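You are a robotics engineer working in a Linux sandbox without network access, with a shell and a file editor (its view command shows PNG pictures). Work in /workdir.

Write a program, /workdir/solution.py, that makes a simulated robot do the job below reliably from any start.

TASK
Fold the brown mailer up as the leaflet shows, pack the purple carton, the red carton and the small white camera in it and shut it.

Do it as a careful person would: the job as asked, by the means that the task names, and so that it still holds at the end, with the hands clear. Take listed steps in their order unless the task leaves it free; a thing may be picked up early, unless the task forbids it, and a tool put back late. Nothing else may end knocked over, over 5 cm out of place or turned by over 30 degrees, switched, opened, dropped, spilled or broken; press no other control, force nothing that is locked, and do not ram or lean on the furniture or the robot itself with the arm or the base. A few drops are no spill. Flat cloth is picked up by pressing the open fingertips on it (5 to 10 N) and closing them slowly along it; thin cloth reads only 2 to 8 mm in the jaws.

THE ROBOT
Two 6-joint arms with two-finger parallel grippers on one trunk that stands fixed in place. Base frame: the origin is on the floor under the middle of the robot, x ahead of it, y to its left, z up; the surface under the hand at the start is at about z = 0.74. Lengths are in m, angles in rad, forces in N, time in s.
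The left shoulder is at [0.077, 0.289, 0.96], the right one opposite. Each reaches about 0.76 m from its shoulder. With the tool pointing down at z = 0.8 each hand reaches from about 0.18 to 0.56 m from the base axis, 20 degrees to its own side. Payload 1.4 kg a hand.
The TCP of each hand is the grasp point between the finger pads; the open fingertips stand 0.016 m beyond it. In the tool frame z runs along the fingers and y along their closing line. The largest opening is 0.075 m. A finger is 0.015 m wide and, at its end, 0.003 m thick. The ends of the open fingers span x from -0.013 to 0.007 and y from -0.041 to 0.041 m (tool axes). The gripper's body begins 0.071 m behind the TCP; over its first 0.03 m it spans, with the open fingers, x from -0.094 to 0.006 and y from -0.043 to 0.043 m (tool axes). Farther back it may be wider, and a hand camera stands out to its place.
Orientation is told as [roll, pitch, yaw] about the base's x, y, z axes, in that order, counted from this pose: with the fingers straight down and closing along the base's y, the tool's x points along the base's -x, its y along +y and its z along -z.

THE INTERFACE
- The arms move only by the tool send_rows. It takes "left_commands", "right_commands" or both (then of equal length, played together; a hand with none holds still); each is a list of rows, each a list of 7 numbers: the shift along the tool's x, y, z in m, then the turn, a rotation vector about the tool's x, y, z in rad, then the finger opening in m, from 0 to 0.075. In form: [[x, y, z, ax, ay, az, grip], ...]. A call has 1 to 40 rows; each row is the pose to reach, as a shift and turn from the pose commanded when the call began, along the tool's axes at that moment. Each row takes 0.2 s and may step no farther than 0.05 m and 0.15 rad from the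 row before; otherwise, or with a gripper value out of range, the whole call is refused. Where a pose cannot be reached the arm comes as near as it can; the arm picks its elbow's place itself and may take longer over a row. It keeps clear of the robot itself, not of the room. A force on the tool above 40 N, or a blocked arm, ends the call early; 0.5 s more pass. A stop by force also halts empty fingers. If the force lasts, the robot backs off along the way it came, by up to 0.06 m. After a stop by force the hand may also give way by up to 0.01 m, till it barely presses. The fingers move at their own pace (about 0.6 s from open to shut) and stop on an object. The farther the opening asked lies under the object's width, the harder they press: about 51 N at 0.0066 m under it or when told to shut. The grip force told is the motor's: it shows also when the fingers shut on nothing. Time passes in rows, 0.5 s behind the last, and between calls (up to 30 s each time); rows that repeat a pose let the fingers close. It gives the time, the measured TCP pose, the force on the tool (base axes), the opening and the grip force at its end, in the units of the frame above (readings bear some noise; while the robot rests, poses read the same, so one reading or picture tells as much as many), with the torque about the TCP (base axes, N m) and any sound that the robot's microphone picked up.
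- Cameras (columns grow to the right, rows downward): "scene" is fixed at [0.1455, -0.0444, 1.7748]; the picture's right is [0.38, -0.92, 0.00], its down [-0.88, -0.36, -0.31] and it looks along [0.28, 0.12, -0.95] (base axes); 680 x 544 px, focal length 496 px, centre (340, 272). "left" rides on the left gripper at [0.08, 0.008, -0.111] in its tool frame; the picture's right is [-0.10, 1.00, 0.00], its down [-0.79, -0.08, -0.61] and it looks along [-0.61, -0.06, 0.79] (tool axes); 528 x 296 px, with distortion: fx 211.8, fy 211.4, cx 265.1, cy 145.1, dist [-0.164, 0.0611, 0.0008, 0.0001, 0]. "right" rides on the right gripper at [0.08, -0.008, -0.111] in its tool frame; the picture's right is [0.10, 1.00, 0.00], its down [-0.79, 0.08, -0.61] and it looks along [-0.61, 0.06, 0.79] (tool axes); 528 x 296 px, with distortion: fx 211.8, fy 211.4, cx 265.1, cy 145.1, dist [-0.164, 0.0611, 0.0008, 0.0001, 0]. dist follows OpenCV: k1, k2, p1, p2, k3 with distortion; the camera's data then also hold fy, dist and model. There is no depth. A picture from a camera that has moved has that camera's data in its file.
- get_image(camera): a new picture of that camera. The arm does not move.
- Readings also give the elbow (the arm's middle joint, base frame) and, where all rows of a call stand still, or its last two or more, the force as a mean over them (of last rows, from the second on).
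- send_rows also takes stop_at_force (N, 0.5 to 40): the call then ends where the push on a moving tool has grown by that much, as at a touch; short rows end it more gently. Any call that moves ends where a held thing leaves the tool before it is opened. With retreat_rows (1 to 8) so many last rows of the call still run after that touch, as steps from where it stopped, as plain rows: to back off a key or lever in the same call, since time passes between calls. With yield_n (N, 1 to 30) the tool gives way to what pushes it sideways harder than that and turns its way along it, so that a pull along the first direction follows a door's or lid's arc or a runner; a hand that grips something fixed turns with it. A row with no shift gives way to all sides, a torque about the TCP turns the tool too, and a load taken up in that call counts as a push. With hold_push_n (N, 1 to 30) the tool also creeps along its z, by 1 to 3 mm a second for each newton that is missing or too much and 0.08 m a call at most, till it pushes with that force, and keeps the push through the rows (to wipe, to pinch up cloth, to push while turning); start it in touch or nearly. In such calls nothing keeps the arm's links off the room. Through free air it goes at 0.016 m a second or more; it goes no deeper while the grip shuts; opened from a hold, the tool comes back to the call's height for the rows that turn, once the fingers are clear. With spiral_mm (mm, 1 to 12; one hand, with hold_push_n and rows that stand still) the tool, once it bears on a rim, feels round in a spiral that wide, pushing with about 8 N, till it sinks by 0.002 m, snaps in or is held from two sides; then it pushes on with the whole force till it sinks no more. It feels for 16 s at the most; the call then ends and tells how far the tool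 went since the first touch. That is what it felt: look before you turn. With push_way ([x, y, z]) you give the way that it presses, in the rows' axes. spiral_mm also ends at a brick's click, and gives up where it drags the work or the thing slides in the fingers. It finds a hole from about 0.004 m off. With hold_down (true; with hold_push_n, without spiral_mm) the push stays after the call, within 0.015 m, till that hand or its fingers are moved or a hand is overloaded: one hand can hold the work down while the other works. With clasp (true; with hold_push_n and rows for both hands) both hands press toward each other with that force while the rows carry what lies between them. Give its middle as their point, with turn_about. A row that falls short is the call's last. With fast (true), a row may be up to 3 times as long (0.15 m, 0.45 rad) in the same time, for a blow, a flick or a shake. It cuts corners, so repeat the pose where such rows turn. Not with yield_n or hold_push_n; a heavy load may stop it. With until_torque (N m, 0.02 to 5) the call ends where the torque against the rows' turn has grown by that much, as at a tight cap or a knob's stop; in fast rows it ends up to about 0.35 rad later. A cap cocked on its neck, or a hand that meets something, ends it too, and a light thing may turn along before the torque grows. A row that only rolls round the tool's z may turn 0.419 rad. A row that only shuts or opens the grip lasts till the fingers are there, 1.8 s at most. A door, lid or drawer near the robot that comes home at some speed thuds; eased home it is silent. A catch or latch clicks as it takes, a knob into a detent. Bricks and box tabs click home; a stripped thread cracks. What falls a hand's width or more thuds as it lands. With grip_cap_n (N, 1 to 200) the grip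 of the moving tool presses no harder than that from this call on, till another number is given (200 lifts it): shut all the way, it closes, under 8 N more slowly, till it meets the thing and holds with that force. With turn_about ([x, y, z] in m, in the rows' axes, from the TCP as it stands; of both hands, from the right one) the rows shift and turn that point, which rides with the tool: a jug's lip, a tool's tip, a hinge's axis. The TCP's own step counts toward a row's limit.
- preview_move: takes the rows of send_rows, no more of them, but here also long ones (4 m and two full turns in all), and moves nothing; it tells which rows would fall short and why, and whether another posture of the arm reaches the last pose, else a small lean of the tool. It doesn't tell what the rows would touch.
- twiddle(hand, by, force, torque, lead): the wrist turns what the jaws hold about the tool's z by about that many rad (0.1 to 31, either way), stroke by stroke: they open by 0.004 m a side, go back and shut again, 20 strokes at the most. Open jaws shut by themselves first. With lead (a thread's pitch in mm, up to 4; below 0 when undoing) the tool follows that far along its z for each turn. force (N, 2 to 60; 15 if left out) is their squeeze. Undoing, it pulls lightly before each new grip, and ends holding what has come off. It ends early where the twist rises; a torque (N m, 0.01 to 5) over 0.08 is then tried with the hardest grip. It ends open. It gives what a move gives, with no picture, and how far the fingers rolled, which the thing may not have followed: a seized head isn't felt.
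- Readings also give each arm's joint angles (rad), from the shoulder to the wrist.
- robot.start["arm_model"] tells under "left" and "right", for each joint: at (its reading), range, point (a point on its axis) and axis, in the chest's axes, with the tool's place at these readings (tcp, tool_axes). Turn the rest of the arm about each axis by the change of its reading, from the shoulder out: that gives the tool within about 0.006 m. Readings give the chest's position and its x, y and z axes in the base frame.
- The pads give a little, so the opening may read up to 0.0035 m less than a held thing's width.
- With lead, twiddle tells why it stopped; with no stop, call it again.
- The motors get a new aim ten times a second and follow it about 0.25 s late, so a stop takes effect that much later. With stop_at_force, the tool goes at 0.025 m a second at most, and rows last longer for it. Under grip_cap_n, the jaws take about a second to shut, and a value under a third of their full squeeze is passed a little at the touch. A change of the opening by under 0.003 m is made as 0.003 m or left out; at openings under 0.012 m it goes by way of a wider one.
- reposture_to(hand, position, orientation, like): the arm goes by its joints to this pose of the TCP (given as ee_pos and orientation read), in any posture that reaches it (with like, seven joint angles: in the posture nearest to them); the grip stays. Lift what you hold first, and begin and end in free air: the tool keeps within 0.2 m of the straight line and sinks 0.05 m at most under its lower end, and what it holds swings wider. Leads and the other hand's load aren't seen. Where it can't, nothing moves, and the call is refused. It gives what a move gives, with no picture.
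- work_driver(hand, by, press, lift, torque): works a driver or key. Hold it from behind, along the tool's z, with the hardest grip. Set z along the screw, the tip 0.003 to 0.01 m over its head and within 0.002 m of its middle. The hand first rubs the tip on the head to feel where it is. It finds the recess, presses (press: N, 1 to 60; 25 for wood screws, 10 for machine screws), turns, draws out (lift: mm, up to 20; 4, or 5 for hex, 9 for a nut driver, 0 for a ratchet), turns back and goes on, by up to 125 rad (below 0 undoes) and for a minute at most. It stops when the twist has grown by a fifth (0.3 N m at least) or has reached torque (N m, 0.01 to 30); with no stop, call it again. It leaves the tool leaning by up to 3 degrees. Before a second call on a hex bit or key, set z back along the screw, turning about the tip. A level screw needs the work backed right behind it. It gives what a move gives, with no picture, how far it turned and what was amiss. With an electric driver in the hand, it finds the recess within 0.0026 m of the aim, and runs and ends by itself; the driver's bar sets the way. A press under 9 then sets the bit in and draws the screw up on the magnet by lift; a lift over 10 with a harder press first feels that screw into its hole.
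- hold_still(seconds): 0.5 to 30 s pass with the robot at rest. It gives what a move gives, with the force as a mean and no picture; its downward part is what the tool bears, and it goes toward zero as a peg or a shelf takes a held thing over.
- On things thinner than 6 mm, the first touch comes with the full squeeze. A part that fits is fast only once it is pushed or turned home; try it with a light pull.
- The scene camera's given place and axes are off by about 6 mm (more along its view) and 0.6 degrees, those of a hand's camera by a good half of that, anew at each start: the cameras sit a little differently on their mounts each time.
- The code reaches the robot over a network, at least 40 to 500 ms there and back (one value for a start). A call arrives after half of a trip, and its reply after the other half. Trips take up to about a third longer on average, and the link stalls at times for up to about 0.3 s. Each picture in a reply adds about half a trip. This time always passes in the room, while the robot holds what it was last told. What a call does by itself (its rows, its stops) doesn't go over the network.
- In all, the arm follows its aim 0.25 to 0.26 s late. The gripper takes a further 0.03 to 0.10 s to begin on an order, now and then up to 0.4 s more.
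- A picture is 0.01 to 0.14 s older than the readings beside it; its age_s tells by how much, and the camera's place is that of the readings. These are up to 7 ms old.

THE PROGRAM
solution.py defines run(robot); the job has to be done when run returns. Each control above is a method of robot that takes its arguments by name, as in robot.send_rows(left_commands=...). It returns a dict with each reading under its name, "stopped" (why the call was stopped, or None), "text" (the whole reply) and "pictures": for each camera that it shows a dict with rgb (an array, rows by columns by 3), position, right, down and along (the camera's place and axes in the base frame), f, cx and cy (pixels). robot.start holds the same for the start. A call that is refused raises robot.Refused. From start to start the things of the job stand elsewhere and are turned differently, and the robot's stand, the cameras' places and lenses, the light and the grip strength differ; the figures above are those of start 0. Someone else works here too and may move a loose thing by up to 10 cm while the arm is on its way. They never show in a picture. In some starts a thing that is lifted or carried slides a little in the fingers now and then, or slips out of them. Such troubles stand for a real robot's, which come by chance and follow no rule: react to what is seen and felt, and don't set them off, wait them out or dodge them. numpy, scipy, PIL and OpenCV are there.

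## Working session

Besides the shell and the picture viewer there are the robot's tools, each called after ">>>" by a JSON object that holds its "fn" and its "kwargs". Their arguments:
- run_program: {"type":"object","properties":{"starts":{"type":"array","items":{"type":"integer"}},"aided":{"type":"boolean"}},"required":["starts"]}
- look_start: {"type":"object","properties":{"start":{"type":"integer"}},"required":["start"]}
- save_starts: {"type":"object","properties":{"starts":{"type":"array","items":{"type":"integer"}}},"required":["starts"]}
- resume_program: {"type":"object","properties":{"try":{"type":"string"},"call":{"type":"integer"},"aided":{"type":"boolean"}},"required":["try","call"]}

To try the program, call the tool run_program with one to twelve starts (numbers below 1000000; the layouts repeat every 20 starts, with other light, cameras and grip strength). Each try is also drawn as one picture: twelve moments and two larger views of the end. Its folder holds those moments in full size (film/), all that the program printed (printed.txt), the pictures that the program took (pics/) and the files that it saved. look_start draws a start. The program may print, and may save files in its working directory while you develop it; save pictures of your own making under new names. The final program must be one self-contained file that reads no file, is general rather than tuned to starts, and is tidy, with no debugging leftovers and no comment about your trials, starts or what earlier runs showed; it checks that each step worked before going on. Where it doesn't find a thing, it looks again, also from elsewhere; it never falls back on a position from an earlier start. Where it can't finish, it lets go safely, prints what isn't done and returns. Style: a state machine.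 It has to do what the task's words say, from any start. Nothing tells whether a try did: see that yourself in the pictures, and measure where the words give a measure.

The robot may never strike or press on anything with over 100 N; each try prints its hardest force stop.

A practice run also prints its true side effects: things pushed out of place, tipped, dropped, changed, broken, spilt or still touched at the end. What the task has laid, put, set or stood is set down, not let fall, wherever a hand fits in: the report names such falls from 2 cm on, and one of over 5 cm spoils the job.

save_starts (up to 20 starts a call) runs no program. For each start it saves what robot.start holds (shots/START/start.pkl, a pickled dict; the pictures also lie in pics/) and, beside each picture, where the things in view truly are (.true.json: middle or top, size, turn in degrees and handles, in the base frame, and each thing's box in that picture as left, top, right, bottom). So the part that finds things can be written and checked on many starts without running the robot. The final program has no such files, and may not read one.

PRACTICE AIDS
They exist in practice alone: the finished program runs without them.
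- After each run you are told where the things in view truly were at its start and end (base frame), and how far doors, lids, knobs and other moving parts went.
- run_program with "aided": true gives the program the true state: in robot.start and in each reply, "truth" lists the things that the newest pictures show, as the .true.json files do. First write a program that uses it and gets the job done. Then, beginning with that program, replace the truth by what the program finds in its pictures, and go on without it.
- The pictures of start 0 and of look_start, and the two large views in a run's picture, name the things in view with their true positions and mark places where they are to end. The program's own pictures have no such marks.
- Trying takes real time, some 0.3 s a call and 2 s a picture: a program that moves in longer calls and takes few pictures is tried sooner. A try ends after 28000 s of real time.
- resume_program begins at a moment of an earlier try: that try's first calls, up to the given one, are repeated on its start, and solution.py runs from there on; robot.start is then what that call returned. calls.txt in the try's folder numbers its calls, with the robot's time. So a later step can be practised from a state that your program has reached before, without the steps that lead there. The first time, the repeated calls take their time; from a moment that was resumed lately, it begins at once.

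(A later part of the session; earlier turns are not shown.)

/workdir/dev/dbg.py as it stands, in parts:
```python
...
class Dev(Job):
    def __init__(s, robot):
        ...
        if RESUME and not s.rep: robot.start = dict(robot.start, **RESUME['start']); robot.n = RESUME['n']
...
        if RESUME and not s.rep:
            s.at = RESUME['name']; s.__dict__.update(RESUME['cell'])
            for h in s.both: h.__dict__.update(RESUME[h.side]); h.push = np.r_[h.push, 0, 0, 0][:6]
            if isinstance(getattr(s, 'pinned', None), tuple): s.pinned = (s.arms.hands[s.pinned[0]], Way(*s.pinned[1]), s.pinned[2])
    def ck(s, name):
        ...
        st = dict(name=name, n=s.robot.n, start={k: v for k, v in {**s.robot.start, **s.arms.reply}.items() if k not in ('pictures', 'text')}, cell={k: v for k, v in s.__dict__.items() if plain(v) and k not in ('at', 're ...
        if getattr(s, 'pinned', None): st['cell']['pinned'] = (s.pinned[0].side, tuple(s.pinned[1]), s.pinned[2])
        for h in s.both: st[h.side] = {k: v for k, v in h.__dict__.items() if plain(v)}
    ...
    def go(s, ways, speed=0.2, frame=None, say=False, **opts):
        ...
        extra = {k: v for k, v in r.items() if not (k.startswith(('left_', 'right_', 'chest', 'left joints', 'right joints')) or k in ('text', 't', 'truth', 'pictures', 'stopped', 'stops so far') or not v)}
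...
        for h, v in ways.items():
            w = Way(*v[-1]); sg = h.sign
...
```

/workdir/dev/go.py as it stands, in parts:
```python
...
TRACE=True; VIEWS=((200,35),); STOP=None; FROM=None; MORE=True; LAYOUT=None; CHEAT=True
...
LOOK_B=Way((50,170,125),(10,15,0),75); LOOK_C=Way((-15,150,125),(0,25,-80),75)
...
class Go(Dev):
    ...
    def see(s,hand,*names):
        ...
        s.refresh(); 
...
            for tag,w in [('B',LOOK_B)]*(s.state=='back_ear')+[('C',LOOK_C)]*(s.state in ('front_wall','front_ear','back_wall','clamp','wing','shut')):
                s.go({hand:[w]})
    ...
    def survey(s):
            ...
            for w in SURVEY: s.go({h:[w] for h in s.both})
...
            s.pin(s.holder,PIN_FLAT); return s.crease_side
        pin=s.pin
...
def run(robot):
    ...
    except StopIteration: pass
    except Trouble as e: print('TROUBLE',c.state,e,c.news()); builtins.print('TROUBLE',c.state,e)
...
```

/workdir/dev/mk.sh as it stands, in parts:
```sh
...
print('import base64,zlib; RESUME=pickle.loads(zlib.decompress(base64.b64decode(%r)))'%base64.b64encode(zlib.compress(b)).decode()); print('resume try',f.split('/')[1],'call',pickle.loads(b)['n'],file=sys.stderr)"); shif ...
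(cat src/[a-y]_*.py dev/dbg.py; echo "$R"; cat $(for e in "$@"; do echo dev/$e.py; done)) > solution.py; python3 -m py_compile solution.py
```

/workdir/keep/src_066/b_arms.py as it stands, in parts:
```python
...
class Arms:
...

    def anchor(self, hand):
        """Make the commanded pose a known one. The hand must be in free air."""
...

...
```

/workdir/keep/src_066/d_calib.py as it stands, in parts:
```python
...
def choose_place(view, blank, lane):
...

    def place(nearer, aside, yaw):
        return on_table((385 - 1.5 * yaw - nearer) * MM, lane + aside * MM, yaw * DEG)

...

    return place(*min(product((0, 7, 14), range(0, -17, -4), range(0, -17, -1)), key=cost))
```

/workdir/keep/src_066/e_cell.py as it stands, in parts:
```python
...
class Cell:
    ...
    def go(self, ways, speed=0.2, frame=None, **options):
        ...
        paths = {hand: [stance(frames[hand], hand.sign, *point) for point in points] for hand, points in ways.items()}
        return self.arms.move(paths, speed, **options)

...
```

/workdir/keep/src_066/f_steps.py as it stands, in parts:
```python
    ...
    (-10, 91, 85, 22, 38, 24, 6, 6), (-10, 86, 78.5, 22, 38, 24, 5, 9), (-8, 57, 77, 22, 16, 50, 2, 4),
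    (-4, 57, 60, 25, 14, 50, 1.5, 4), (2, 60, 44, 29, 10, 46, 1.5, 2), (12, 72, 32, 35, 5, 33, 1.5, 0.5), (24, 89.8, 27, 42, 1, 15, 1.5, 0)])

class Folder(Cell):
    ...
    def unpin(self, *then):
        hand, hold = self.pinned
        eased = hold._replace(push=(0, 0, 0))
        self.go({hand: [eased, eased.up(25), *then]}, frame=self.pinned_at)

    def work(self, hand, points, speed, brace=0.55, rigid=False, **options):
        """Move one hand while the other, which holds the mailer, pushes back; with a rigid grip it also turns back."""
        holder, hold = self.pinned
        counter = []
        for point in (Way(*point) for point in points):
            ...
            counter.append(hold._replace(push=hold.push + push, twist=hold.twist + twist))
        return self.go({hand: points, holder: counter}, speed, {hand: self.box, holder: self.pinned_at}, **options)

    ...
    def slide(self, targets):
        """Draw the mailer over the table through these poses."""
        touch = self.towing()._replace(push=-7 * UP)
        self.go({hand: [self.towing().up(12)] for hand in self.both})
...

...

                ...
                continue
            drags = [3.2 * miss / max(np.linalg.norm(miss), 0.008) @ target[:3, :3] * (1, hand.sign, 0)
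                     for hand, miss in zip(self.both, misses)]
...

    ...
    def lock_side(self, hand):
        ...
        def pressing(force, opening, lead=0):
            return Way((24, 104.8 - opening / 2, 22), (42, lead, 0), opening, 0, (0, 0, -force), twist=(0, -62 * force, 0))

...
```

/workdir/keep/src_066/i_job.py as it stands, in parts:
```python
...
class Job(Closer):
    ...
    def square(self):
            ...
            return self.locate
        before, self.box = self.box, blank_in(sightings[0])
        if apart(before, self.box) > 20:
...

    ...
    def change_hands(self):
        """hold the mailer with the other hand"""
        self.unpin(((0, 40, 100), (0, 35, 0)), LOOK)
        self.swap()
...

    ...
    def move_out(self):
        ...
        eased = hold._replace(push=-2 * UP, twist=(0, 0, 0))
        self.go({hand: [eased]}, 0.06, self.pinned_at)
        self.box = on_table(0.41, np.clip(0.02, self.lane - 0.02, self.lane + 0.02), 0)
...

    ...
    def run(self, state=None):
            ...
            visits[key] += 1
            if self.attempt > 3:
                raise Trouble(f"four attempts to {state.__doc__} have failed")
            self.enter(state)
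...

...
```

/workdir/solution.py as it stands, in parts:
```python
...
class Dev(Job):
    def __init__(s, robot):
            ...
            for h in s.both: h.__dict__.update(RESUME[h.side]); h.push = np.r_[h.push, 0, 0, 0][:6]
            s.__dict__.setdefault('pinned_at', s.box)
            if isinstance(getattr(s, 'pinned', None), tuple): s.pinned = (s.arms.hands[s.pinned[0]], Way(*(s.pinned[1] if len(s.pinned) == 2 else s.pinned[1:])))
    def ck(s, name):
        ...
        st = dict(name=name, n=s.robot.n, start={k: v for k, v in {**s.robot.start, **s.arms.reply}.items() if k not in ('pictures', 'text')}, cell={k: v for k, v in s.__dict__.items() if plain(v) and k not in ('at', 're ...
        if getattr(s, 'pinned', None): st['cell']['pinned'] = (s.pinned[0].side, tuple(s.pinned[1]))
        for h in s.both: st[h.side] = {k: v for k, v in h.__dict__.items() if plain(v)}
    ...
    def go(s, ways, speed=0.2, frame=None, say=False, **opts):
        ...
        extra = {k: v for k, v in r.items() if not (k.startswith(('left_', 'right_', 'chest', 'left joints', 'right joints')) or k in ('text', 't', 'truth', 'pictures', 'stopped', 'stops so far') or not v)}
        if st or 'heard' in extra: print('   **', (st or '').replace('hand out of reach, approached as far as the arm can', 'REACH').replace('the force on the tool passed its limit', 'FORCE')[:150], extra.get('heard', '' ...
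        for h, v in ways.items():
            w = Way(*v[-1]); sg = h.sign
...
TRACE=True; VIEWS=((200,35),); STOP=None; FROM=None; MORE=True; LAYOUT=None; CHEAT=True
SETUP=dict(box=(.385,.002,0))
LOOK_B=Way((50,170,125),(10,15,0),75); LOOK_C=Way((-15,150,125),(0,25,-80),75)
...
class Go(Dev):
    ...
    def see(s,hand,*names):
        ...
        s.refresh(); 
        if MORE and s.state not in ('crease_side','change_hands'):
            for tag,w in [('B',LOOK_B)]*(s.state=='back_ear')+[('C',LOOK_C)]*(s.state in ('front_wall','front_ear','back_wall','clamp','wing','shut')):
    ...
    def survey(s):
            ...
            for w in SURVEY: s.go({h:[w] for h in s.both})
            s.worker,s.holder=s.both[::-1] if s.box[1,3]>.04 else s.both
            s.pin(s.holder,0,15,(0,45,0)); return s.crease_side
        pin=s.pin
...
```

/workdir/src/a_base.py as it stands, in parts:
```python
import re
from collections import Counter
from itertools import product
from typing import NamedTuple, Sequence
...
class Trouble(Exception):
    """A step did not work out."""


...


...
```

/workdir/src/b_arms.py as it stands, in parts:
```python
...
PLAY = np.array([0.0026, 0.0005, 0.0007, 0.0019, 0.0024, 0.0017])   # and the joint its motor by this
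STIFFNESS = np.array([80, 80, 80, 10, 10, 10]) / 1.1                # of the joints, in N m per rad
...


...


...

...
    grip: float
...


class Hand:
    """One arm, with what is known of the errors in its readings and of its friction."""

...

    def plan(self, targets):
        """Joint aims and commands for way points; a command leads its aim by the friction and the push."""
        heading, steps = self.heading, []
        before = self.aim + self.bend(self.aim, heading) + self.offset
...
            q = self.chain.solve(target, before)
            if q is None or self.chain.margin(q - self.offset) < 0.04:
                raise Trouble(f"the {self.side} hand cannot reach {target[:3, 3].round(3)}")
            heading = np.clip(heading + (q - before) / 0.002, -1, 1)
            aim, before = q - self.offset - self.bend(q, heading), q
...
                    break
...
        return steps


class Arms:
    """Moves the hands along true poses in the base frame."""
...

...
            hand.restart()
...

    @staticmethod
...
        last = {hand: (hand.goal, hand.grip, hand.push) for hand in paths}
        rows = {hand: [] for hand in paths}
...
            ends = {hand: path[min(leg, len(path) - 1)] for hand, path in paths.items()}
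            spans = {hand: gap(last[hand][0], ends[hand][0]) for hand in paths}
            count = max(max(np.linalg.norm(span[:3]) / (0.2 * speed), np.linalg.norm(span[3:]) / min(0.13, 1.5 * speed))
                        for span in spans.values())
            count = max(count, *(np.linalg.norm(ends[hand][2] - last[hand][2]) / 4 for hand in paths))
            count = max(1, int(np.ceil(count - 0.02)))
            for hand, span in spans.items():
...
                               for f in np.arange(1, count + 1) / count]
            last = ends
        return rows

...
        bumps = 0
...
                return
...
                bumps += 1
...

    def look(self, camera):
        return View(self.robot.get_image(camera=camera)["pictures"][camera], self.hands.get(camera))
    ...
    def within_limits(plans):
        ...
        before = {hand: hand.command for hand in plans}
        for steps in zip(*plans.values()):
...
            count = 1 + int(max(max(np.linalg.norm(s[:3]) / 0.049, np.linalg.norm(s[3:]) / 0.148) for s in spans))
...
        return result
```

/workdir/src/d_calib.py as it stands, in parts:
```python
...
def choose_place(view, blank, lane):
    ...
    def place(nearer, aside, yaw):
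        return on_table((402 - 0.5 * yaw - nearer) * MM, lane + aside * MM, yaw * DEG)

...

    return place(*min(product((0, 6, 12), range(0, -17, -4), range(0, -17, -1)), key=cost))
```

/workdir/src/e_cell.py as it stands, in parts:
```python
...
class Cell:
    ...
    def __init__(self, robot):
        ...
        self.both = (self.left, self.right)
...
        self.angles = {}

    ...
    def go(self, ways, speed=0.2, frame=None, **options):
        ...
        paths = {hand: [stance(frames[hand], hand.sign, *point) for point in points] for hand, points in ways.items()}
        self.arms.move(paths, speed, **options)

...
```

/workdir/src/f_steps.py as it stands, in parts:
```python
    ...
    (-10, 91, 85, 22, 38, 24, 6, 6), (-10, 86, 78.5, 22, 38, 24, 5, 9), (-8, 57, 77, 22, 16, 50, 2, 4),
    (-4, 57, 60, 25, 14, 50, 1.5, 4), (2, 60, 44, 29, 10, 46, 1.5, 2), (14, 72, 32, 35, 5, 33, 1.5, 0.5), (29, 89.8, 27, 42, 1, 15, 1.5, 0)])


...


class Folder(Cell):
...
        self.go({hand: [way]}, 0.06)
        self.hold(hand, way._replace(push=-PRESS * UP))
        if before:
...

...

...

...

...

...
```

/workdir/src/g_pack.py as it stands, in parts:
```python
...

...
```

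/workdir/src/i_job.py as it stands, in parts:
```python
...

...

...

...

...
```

View /workdir/tmp/a.png

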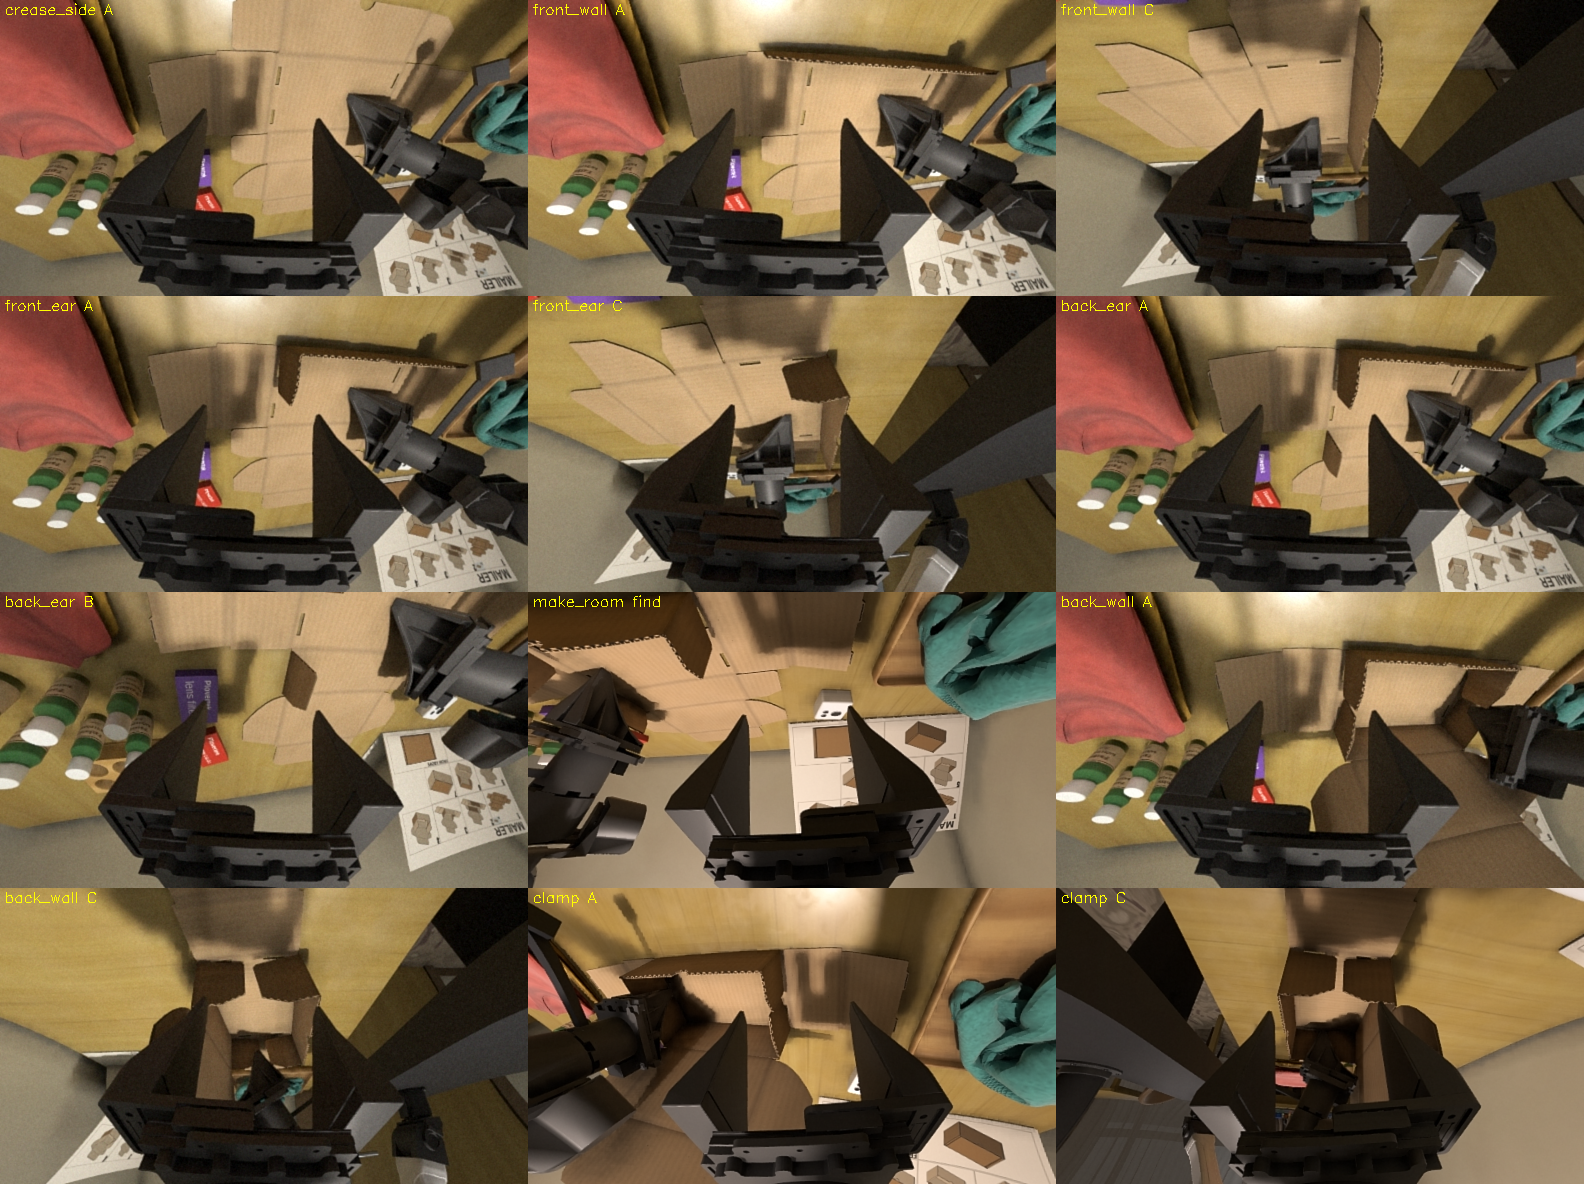

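```bash
cd /workdir && cp -r src keep/src_066 && python3 - <<'EOF'
import re
def sub(f,a,b,n=1):
    s=open(f).read(); assert s.count(a)>=1,(f,a); open(f,'w').write(s.replace(a,b) if n==0 else s.replace(a,b,n))
sub('src/a_base.py','from collections import Counter\n','import re\nfrom collections import Counter\n')
sub('src/a_base.py','''    """A step did not work out."""
''','''    """A step did not work out."""


class Slipped(Trouble):
    """What a hand carried has left its fingers."""
''')
f='src/b_arms.py'
sub(f,'''# of the joints, in N m per rad
''','''# of the joints, in N m per rad
CAMERA_ARM = np.array([*product((72, 102), (-20, 20), (-136, -106)), *product((0, 25, 50), (-12, 12), (-140, -125))]) * MM


def off_shelf(tool):
    """How far a hand's camera is from the shelf that the arms stand on."""
    x, _, z = carry(tool, CAMERA_ARM).T
    return np.hypot(np.maximum(x - 0.17, 0), np.maximum(z - 0.855, 0)).min()
''')
s=open(f).read()
a=s.index('    def plan(self, targets):'); b=s.index('class Arms:')
s=s[:a]+'''    def plan(self, targets):
        """Joint aims and commands for way points; a command leads its aim by the friction and the push."""
        heading, steps = self.heading, []
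        before = self.aim + self.bend(self.aim, heading) + self.offset
        for target, opening, push, leg in targets:
            q = self.chain.solve(target, before)
            if q is None or self.chain.margin(q - self.offset) < 0.04:
                raise Trouble(f"the {self.side} hand cannot reach {target[:3, 3].round(3)}")
            heading = np.clip(heading + (q - before) / 0.002, -1, 1)
            aim, before = q - self.offset - self.bend(q, heading), q
            give = self.chain.jacobian(q)[1].T @ push / STIFFNESS
            for share in np.linspace(1, 0, 21):
                command = self.chain.forward(aim + FRICTION * heading + share * give)
                if off_shelf(command) > 0.003:
                    break
            steps.append(Step(command, aim, heading, opening, push, leg))
        return steps


'''+s[b:]
s=s.replace('''class Hand:
''','''class Step(NamedTuple):
    """One row of a move."""

    command: np.ndarray
    aim: np.ndarray
    heading: np.ndarray
    grip: float
    push: np.ndarray
    leg: int            # the way point that it leads to


class Hand:
''')
a=s.index('    def anchor(self, hand):'); b=s.index('    def look(self, camera):')
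s=s[:a]+'''    def anchor(self, hand, command=None):
        """Make the commanded pose a known one: the one given or else, in free air, where the hand stands."""
        known = hand.told if command is None else command
        angles = Rotation.from_matrix(known[:3, :3] @ DOWN).as_euler("xyz")
        self.take(self.robot.reposture_to(hand=hand.side, position=known[:3, 3].tolist(), orientation=angles.tolist()))
        if command is None:
            hand.restart()
        hand.command = known

    @staticmethod
    def rows(paths, speed):
        """For each hand, the true pose, opening, push and way point number of every row."""
        last = {hand: (hand.goal, hand.grip, hand.push) for hand in paths}
        rows = {hand: [] for hand in paths}
        for leg in range(max(len(path) for path in paths.values())):
            ends = {hand: path[min(leg, len(path) - 1)] for hand, path in paths.items()}
            spans = {hand: gap(last[hand][0], ends[hand][0]) for hand in paths}
            count = max(max(np.linalg.norm(span[:3]) / (0.2 * speed), np.linalg.norm(span[3:]) / min(0.13, 1.5 * speed))
                        for span in spans.values())
            count = max(count, *(np.linalg.norm(ends[hand][2] - last[hand][2]) / 4 for hand in paths))
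            count = max(1, int(np.ceil(count - 0.02)))
            for hand, span in spans.items():
                (start, opening, push), end = last[hand], ends[hand]
                rows[hand] += [(start @ nudge(span * f), opening + f * (end[1] - opening), push + f * (end[2] - push), leg)
                               for f in np.arange(1, count + 1) / count]
            last = ends
        return rows

    def move(self, paths, speed=0.2, rest=0, carrying=False, **options):
        """paths: hand -> list of (pose, opening, push). A move that is stopped is taken up again, unless that recurs."""
        bumps = 0
        for _ in range(5):
            pressing = {hand: [(hand.goal, hand.grip, hand.push)] for hand in self.hands.values() if hand.push.any()}
            plans = self.within_limits({hand: hand.plan(rows) for hand, rows in self.rows(paths, speed).items()})
            stopped, leg = self.play({hand: plan + plan[-1:] * rest for hand, plan in plans.items()}, options)
            if not stopped:
                return
            if "left the tool" not in stopped:      # card that gives way in the jaws is taken for a loss
                bumps += 1
            elif carrying:
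                raise Slipped("a thing has slipped out of the fingers")
            if bumps > 1:
                break
            paths = {**pressing, **{hand: path[min(leg, len(path) - 1):] for hand, path in paths.items()}}
        raise Trouble(f"a move was {stopped}")

    def play(self, plans, options):
        """Send the rows. Returns why they were stopped, if they were, and on the way to which way point."""
        for first in range(0, len(next(iter(plans.values()))), 40):
            parts = {hand: plan[first:first + 40] for hand, plan in plans.items()}
            commands = {hand.side + "_commands": [[*gap(hand.command, step.command).tolist(), float(np.clip(step.grip, 0, 0.075))]
                                                  for step in part] for hand, part in parts.items()}
            reply = self.take(self.robot.send_rows(**commands, **options))
            short = next((f"cut short at {reply[key]}" for key in reply if "out of reach" in key), None)
            stopped = reply["stopped"] or short
            row = re.search(r"row (\\d+)", stopped or "")
            for hand, part in parts.items():
                done = [Step(hand.command, hand.aim, hand.heading, hand.grip, hand.push, part[0].leg), *part]
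                index = min(int(row[1]), len(part)) if row else len(part)
                hand.command, hand.aim, hand.heading, hand.grip, hand.push, _ = done[index - (stopped is short is not None)]
            if reply["stopped"]:
                for hand in self.hands.values():
                    hand.restart()
            elif short:
                for hand in plans:
                    self.anchor(hand, hand.command)
            if stopped:
                self.log("STOP", stopped[:110])
                return stopped, done[index].leg
        return None, None

    def log(self, *words):
        pass

'''+s[b:]
a=s.index('        for steps in zip(*plans.values()):')
s=s[:a]+'''        for steps in zip(*plans.values()):
            spans = [gap(before[hand], step.command) for hand, step in zip(plans, steps)]
            count = 1 + int(max(max(np.linalg.norm(s[:3]) / 0.049, np.linalg.norm(s[3:]) / 0.148) for s in spans))
            for hand, step, span in zip(plans, steps, spans):
                result[hand] += [step._replace(command=before[hand] @ nudge(span * (i + 1) / count)) for i in range(count)]
                before[hand] = step.command
        return result
'''
open(f,'w').write(s)
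sub('src/g_pack.py','tries=1','carrying=True',0)
sub('src/g_pack.py','''        self.go({hand: [held.up(12)] + suits * [held.back(90).up(30)]}, 0.12, place, carrying=True)
''','''        self.go({hand: [held.up(12)] + suits * [held.back(90).up(30)]}, 0.12, place)
''')
f='src/f_steps.py'; s=open(f).read()
a=s.index('    def pin(self'); b=s.index('    def work(self')
s=s[:a]+'''    def pin(self, hand, way):
        """Hold the mailer's bottom down with the closed fingers; only then does the other hand let go of it."""
        before = self.pinned
        turn = way.angles[2]
        self.go({hand: [Way((way.tip[0], way.tip[1] + 50, 118), (10, 20, turn * 0.6)), way.up(56), way.up(10)]})
        self.go({hand: [way]}, 0.06)
        if before:
            self.hold(hand, way._replace(push=-PRESS * UP))
            self.unpin(before)
        else:
            self.hold(hand, way._replace(push=-PRESS * UP))

    def hold(self, hand, way):
        self.pinned = (hand, way, self.box)
        self.go({hand: [way]}, 0.06)

    def unpin(self, pinned):
        hand, hold, frame = pinned
        eased = hold._replace(push=(0, 0, 0))
        self.go({hand: [eased, eased.up(25), eased.up(70), Way((-10, 110, 122), (12, 17, 0.6 * hold.angles[2]))]}, frame=frame)

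'''+s[b:]
s=s.replace('''        if before:
            self.hold(hand, way._replace(push=-PRESS * UP))
            self.unpin(before)
        else:
            self.hold(hand, way._replace(push=-PRESS * UP))
''','''        self.hold(hand, way._replace(push=-PRESS * UP))
        if before:
            self.unpin(before)
''')
s=s.replace('holder, hold = self.pinned\n','holder, hold, frame = self.pinned\n').replace('holder: self.pinned_at}','holder: frame}').replace('        return self.go({hand: points,','        self.go({hand: points,')
s=s.replace('''

class Folder(Cell):''','''

# Where the holding hand stands: on the flat mailer, between the ears of its side, and clear of the rising back wall.
PIN_FLAT, PIN_EARS, PIN_WALLS = Way((0, 15, 4), (0, 45, 0)), Way((18, 47, 4), (0, 22, 0)), Way((0, 20, 4), (14, 32, -90))


class Folder(Cell):''')
s=s.replace('touch = self.towing()._replace(push=-7 * UP)','touch = self.towing()._replace(push=-10 * UP)').replace('drags = [3.2 * miss','drags = [4.6 * miss')
s=s.replace('Way((24, 104.8 - opening / 2, 22), (42, lead, 0)','Way((30, 104.8 - opening / 2, 22), (42, lead, 0)').replace('(12, 72, 32, 35, 5, 33, 1.5, 0.5), (24, 89.8,','(14, 72, 32, 35, 5, 33, 1.5, 0.5), (29, 89.8,')
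open(f,'w').write(s)
sub('src/e_cell.py','        self.box = None\n','        self.box = self.pinned = None\n')
sub('src/e_cell.py','        return self.arms.move(paths','        self.arms.move(paths')
sub('src/d_calib.py','(385 - 1.5 * yaw - nearer)','(402 - 0.5 * yaw - nearer)')
sub('src/d_calib.py','product((0, 7, 14), range','product((0, 6, 12), range')
f='src/i_job.py'; s=open(f).read()
a=s.index('        before, self.box = self.box, blank_in(sightings[0])'); b=s.index('    def crease_side')
s=s[:a]+'''        before, self.box = self.box, blank_in(min(sightings, key=lambda sighting: np.trace(sighting[2])))
        self.log('square', gap(self.box, self.place)[[0, 1, 5]] * (1000, 1000, 57.3))
        if apart(before, self.box) > 35:
            return self.square
        if apart(self.box, self.place) < 7 + 2 * self.attempt:
            return self.survey
        target = self.box @ nudge(1.15 * gap(self.box, self.place))     # the fingertips creep over the card
        turned = target.copy()
        turned[0, 3] = min(self.box[0, 3], turned[0, 3])
        self.slide([turned, target])
        return self.square

    def survey(self):
        """calibrate the hands on the flat mailer"""
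        sightings, frame = [], self.box
        for way in SURVEY:
            self.go({hand: [way] for hand in self.both}, frame=frame)
            sightings += self.sight()
            if {view.hand for view, *_ in sightings} != set(self.both):
                return self.locate
            self.box = calibrate(self.both, sightings, self.box)
        agreeing = [sighting for sighting in sightings if apart(self.box, blank_in(sighting)) < 8]
        self.log('misfit', [round(apart(self.box, blank_in(sighting))) for sighting in sightings], 'off', apart(self.box, self.place))
        if len(agreeing) < 9:
            return self.survey
        self.box = calibrate(self.both, agreeing, self.box)
        if apart(self.box, self.place) > 20:
            return self.square
        self.worker, self.holder = self.both if self.box[1, 3] > 0.02 else self.both[::-1]
        self.pin(self.holder, PIN_FLAT)
        return self.crease_side

'''+s[b:]
a=s.index('        self.unpin(((0, 40, 100)'); b=s.index('        if self.check("back") < 84')
s=s[:a]+'''        self.swap()
        self.pin(self.holder, PIN_EARS)
        self.see(self.worker)
        return self.crease_side

    def back_wall(self):
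        """stand the back wall up"""
        self.swap()
        self.pin(self.holder, PIN_WALLS)
        self.see(self.worker)
        self.go({self.worker: [((100, 110, 110), (10, 0, 0), 36)]})
        held = self.raise_back_wall(self.worker)
        self.unpin(self.pinned)
        self.pinned = (self.worker, held, self.box)
        self.swap()
'''+s[b:]
s=s.replace('        hand, hold = self.pinned\n','        hand, hold, frame = self.pinned\n').replace('0.06, self.pinned_at)','0.06, frame)').replace('if self.attempt > 3:','if self.attempt > 5:').replace('four attempts to {state.__doc__} have failed','it has not been possible to {state.__doc__}')
open(f,'w').write(s)
f='dev/dbg.py'; s=open(f).read()
s=s.replace("            s.__dict__.setdefault('pinned_at', s.box)\n","").replace("(s.arms.hands[s.pinned[0]], Way(*(s.pinned[1] if len(s.pinned) == 2 else s.pinned[1:])))","(s.arms.hands[s.pinned[0]], Way(*s.pinned[1]), s.pinned[2])").replace("(s.pinned[0].side, tuple(s.pinned[1]))","(s.pinned[0].side, tuple(s.pinned[1]), s.pinned[2])")
s=s.replace("        super().__init__(robot); s.robot = robot\n","        super().__init__(robot); s.robot = robot; s.arms.log = lambda *w: print('   **', *w); s.moves = []\n")
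s=s.replace("        if st or 'heard' in extra: print('   **', (st or '').replace('hand out of reach, approached as far as the arm can', 'REACH').replace('the force on the tool passed its limit', 'FORCE')[:150], extra.get('heard', ''))\n","        if 'heard' in extra: print('   heard', extra['heard'])\n        s.moves += [(getattr(s.robot, 'n', 0), getattr(s, 'state', ''), h.side, speed, h.aim, h.heading, h.push, h.joints, h.force) for h in ways]\n")
open(f,'w').write(s)
f='dev/go.py'; s=open(f).read()
s=s.replace("s.worker,s.holder=s.both[::-1] if s.box[1,3]>.04 else s.both\n            s.pin(s.holder,0,15,(0,45,0))","s.worker,s.holder=s.both if s.box[1,3]>.02 else s.both[::-1]\n            s.pin(s.holder,PIN_FLAT)")
s=s.replace("if MORE and s.state not in ('crease_side','change_hands'):","if MORE and names and s.state!='crease_side':").replace("[('B',LOOK_B)]*(s.state=='back_ear')","[('B',LOOK_B)]*(s.state=='back_ear')")
s=s.replace("    except Trouble as e: print('TROUBLE',c.state,e,c.news()); builtins.print('TROUBLE',c.state,e)","    except Trouble as e: print('TROUBLE',c.state,e,c.news()); builtins.print('TROUBLE',c.state,e)\n    finally: pickle.dump(c.moves,open('moves.pkl','wb'))")
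s=s.replace("SETUP=dict(box=(.385,.002,0))","SETUP=dict(box=(.402,.002,0))")
open(f,'w').write(s)
EOF
time dev/g.sh go s=1,0.117,STOP=\'clamp\' s=6,-0.065,x=.405,yaw=-14,STOP=\'clamp\' s=11,0.0,STOP=\'clamp\' s=12,0.025,x=.408,yaw=-13,STOP=\'clamp\'
```

```text
 
== s=1,0.117,STOP='clamp' :: crease_side_r:Rfin+~shirts=4
== s=6,-0.065,x=.405,yaw=-14,STOP='clamp :: crease_side_r:Rfin+~shirts=6
== s=11,0.0,STOP='clamp' :: 
== s=12,0.025,x=.408,yaw=-13,STOP='clamp :: TROUBLE back_wall the left hand cannot reach [0.539 0.096 0.87 ]     box 408 25 z-0 yaw -13 |  | | crease_side_r:Rfin+~shirts=10 front_ear_r:Lfore~Rj5=24
real	1m52.644s
user	3m1.737s
sys	0m0.170s
```

```bash
cd /workdir && python3 - <<'EOF'
def sub(f,a,b,n=1):
    s=open(f).read(); assert s.count(a)>=1,(f,a); open(f,'w').write(s.replace(a,b) if n==0 else s.replace(a,b,n))
sub('src/i_job.py','        self.worker, self.holder = self.both if self.box[1, 3] > 0.02 else self.both[::-1]\n        self.pin(','        self.worker, self.holder = self.nearer_first()\n        self.pin(')
sub('src/i_job.py','    def angle(self, panel):','''    def nearer_first(self):
        """The hands, beginning with the one that reaches its back ear more easily."""
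        return sorted(self.both, key=lambda hand: np.linalg.norm(carry(self.box, (0.114, 0.1 * hand.sign, 0)) - hand.chain.points[0]))

    def angle(self, panel):''')
sub('dev/go.py','s.both if s.box[1,3]>.02 else s.both[::-1]','s.nearer_first()')
sub('src/f_steps.py','(0, 90), (10, 34))','(0, 90), (14, 34))')
sub('src/i_job.py','((100, 110, 110), (10, 0, 0), 36)','((95, 110, 110), (16, 0, 0), 36)')
EOF
python3 dev/layouts.py | cut -c1-150 | head -22; dev/g.sh go s=12,0.025,x=.408,yaw=-13,STOP=\'clamp\' s=11,0.0,x=.41,STOP=\'clamp\' s=1,0.14,x=.41,STOP=\'clamp\' s=2,0.07,x=.41,yaw=-14,STOP=\'clamp\'
```

```text
[('brown mailer', {'name': 'brown mailer', 'centre': [0.314, -0.009, 0.741], 'size': [0.206, 0.123, 0.003], 'yaw': -104.0, 'tilt': 0, 'foot_top_z': [0
 0 box  294   17   -2 | p (467 -181 y-108) uv(180 -192) r (598 -184 y -71) uv(311 -190) s (474  261 y -71) uv(171  250)
 1 box  402  128    4 | p (520  -95 y -90) uv(102 -231) r (621  -86 y -74) uv(204 -229) s (539  371 y-100) uv(154  233)
 2 box  278   34   -6 | p (461 -183 y -97) uv(205 -197) r (568 -168 y-104) uv(310 -171) s (470  239 y -75) uv(170  224)
 3 box  386  123   -2 | p (508  -96 y -94) uv(130 -215) r (643  -93 y -97) uv(264 -207) s (534  343 y -89) uv(140  225)
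 4 box  253   78   -4 | p (454 -128 y -73) uv(215 -191) r (616 -132 y -89) uv(377 -184) s (466  305 y -89) uv(197  241)
 5 box  325  -16    7 | p (483 -228 y-103) uv(131 -230) r (621 -241 y -83) uv(266 -259) s (533  232 y -87) uv(237  221)
 6 box  330  -51    2 | p (459 -269 y -81) uv(121 -222) r (619 -279 y -95) uv(281 -238) s (496  179 y -86) uv(174  224)
 7 box  314   -9  -14 | p (520 -245 y -90) uv(257 -179) r (638 -212 y -94) uv(363 -119) s (527  215 y -93) uv(152  269)
 8 box  334   50    0 | p (536 -157 y -86) uv(202 -207) r (661 -133 y-118) uv(327 -183) s (477  287 y -95) uv(143  237)
 9 box  437  -40    6 | p (578 -237 y -86) uv(120 -211) r (672 -231 y -88) uv(214 -215) s (602  203 y -58) uv(189  224)
10 box  421   22   -1 | p (520 -195 y -90) uv(103 -215) r (671 -187 y -92) uv(254 -205) s (561  281 y -73) uv(135  261)
11 box  369    2   -2 | p (495 -225 y -86) uv(134 -222) r (634 -232 y-119) uv(273 -225) s (483  225 y -85) uv(106  227)
12 box  276   34  -11 | p (470 -195 y -90) uv(234 -188) r (577 -168 y-112) uv(334 -141) s (454  241 y -90) uv(135  237)
13 box  321    4   -3 | p (470 -195 y -90) uv(159 -191) r (610 -164 y -67) uv(297 -153) s (448  221 y -95) uv(115  223)
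14 box  259   11    2 | p (479 -221 y-106) uv(212 -240) r (624 -238 y-109) uv(356 -262) s (429  212 y -75) uv(177  195)
15 box  322   50    7 | p (524 -128 y -77) uv(179 -201) r (654 -136 y -81) uv(307 -225) s (489  300 y -80) uv(196  228)
16 box  357   79   -1 | p (481 -140 y -76) uv(128 -217) r (599 -141 y -76) uv(246 -216) s (500  323 y -99) uv(139  246)
17 box  340   60   -9 | p (474 -170 y -87) uv(168 -206) r (587 -169 y -86) uv(280 -188) s (489  290 y-110) uv(111  250)
18 box  331   48  -13 | p (534 -193 y -85) uv(252 -189) r (655 -176 y -56) uv(366 -145) s (554  250 y-124) uv(172  247)
19 box  269   58   17 | p (475 -112 y -65) uv(147 -223) r (609 -111 y -96) uv(276 -261) s (472  323 y -99) uv(272  194)
 
== s=12,0.025,x=.408,yaw=-13,STOP='clamp :: crease_side_r:Rfin+~shirts=10
== s=11,0.0,x=.41,STOP='clamp' :: crease_side_r:Rfin+~bottles=10
== s=1,0.14,x=.41,STOP='clamp' :: crease_side_l:Ltip+~tray=8 crease_side_l:Lfin+~tray=1
== s=2,0.07,x=.41,yaw=-14,STOP='clamp' :: crease_side_l:Ltip+~tray=0 crease_side_l:Lfin+~tray=7
```

```bash
cd /workdir && dev/mk.sh go
```

```text
(no output)
```

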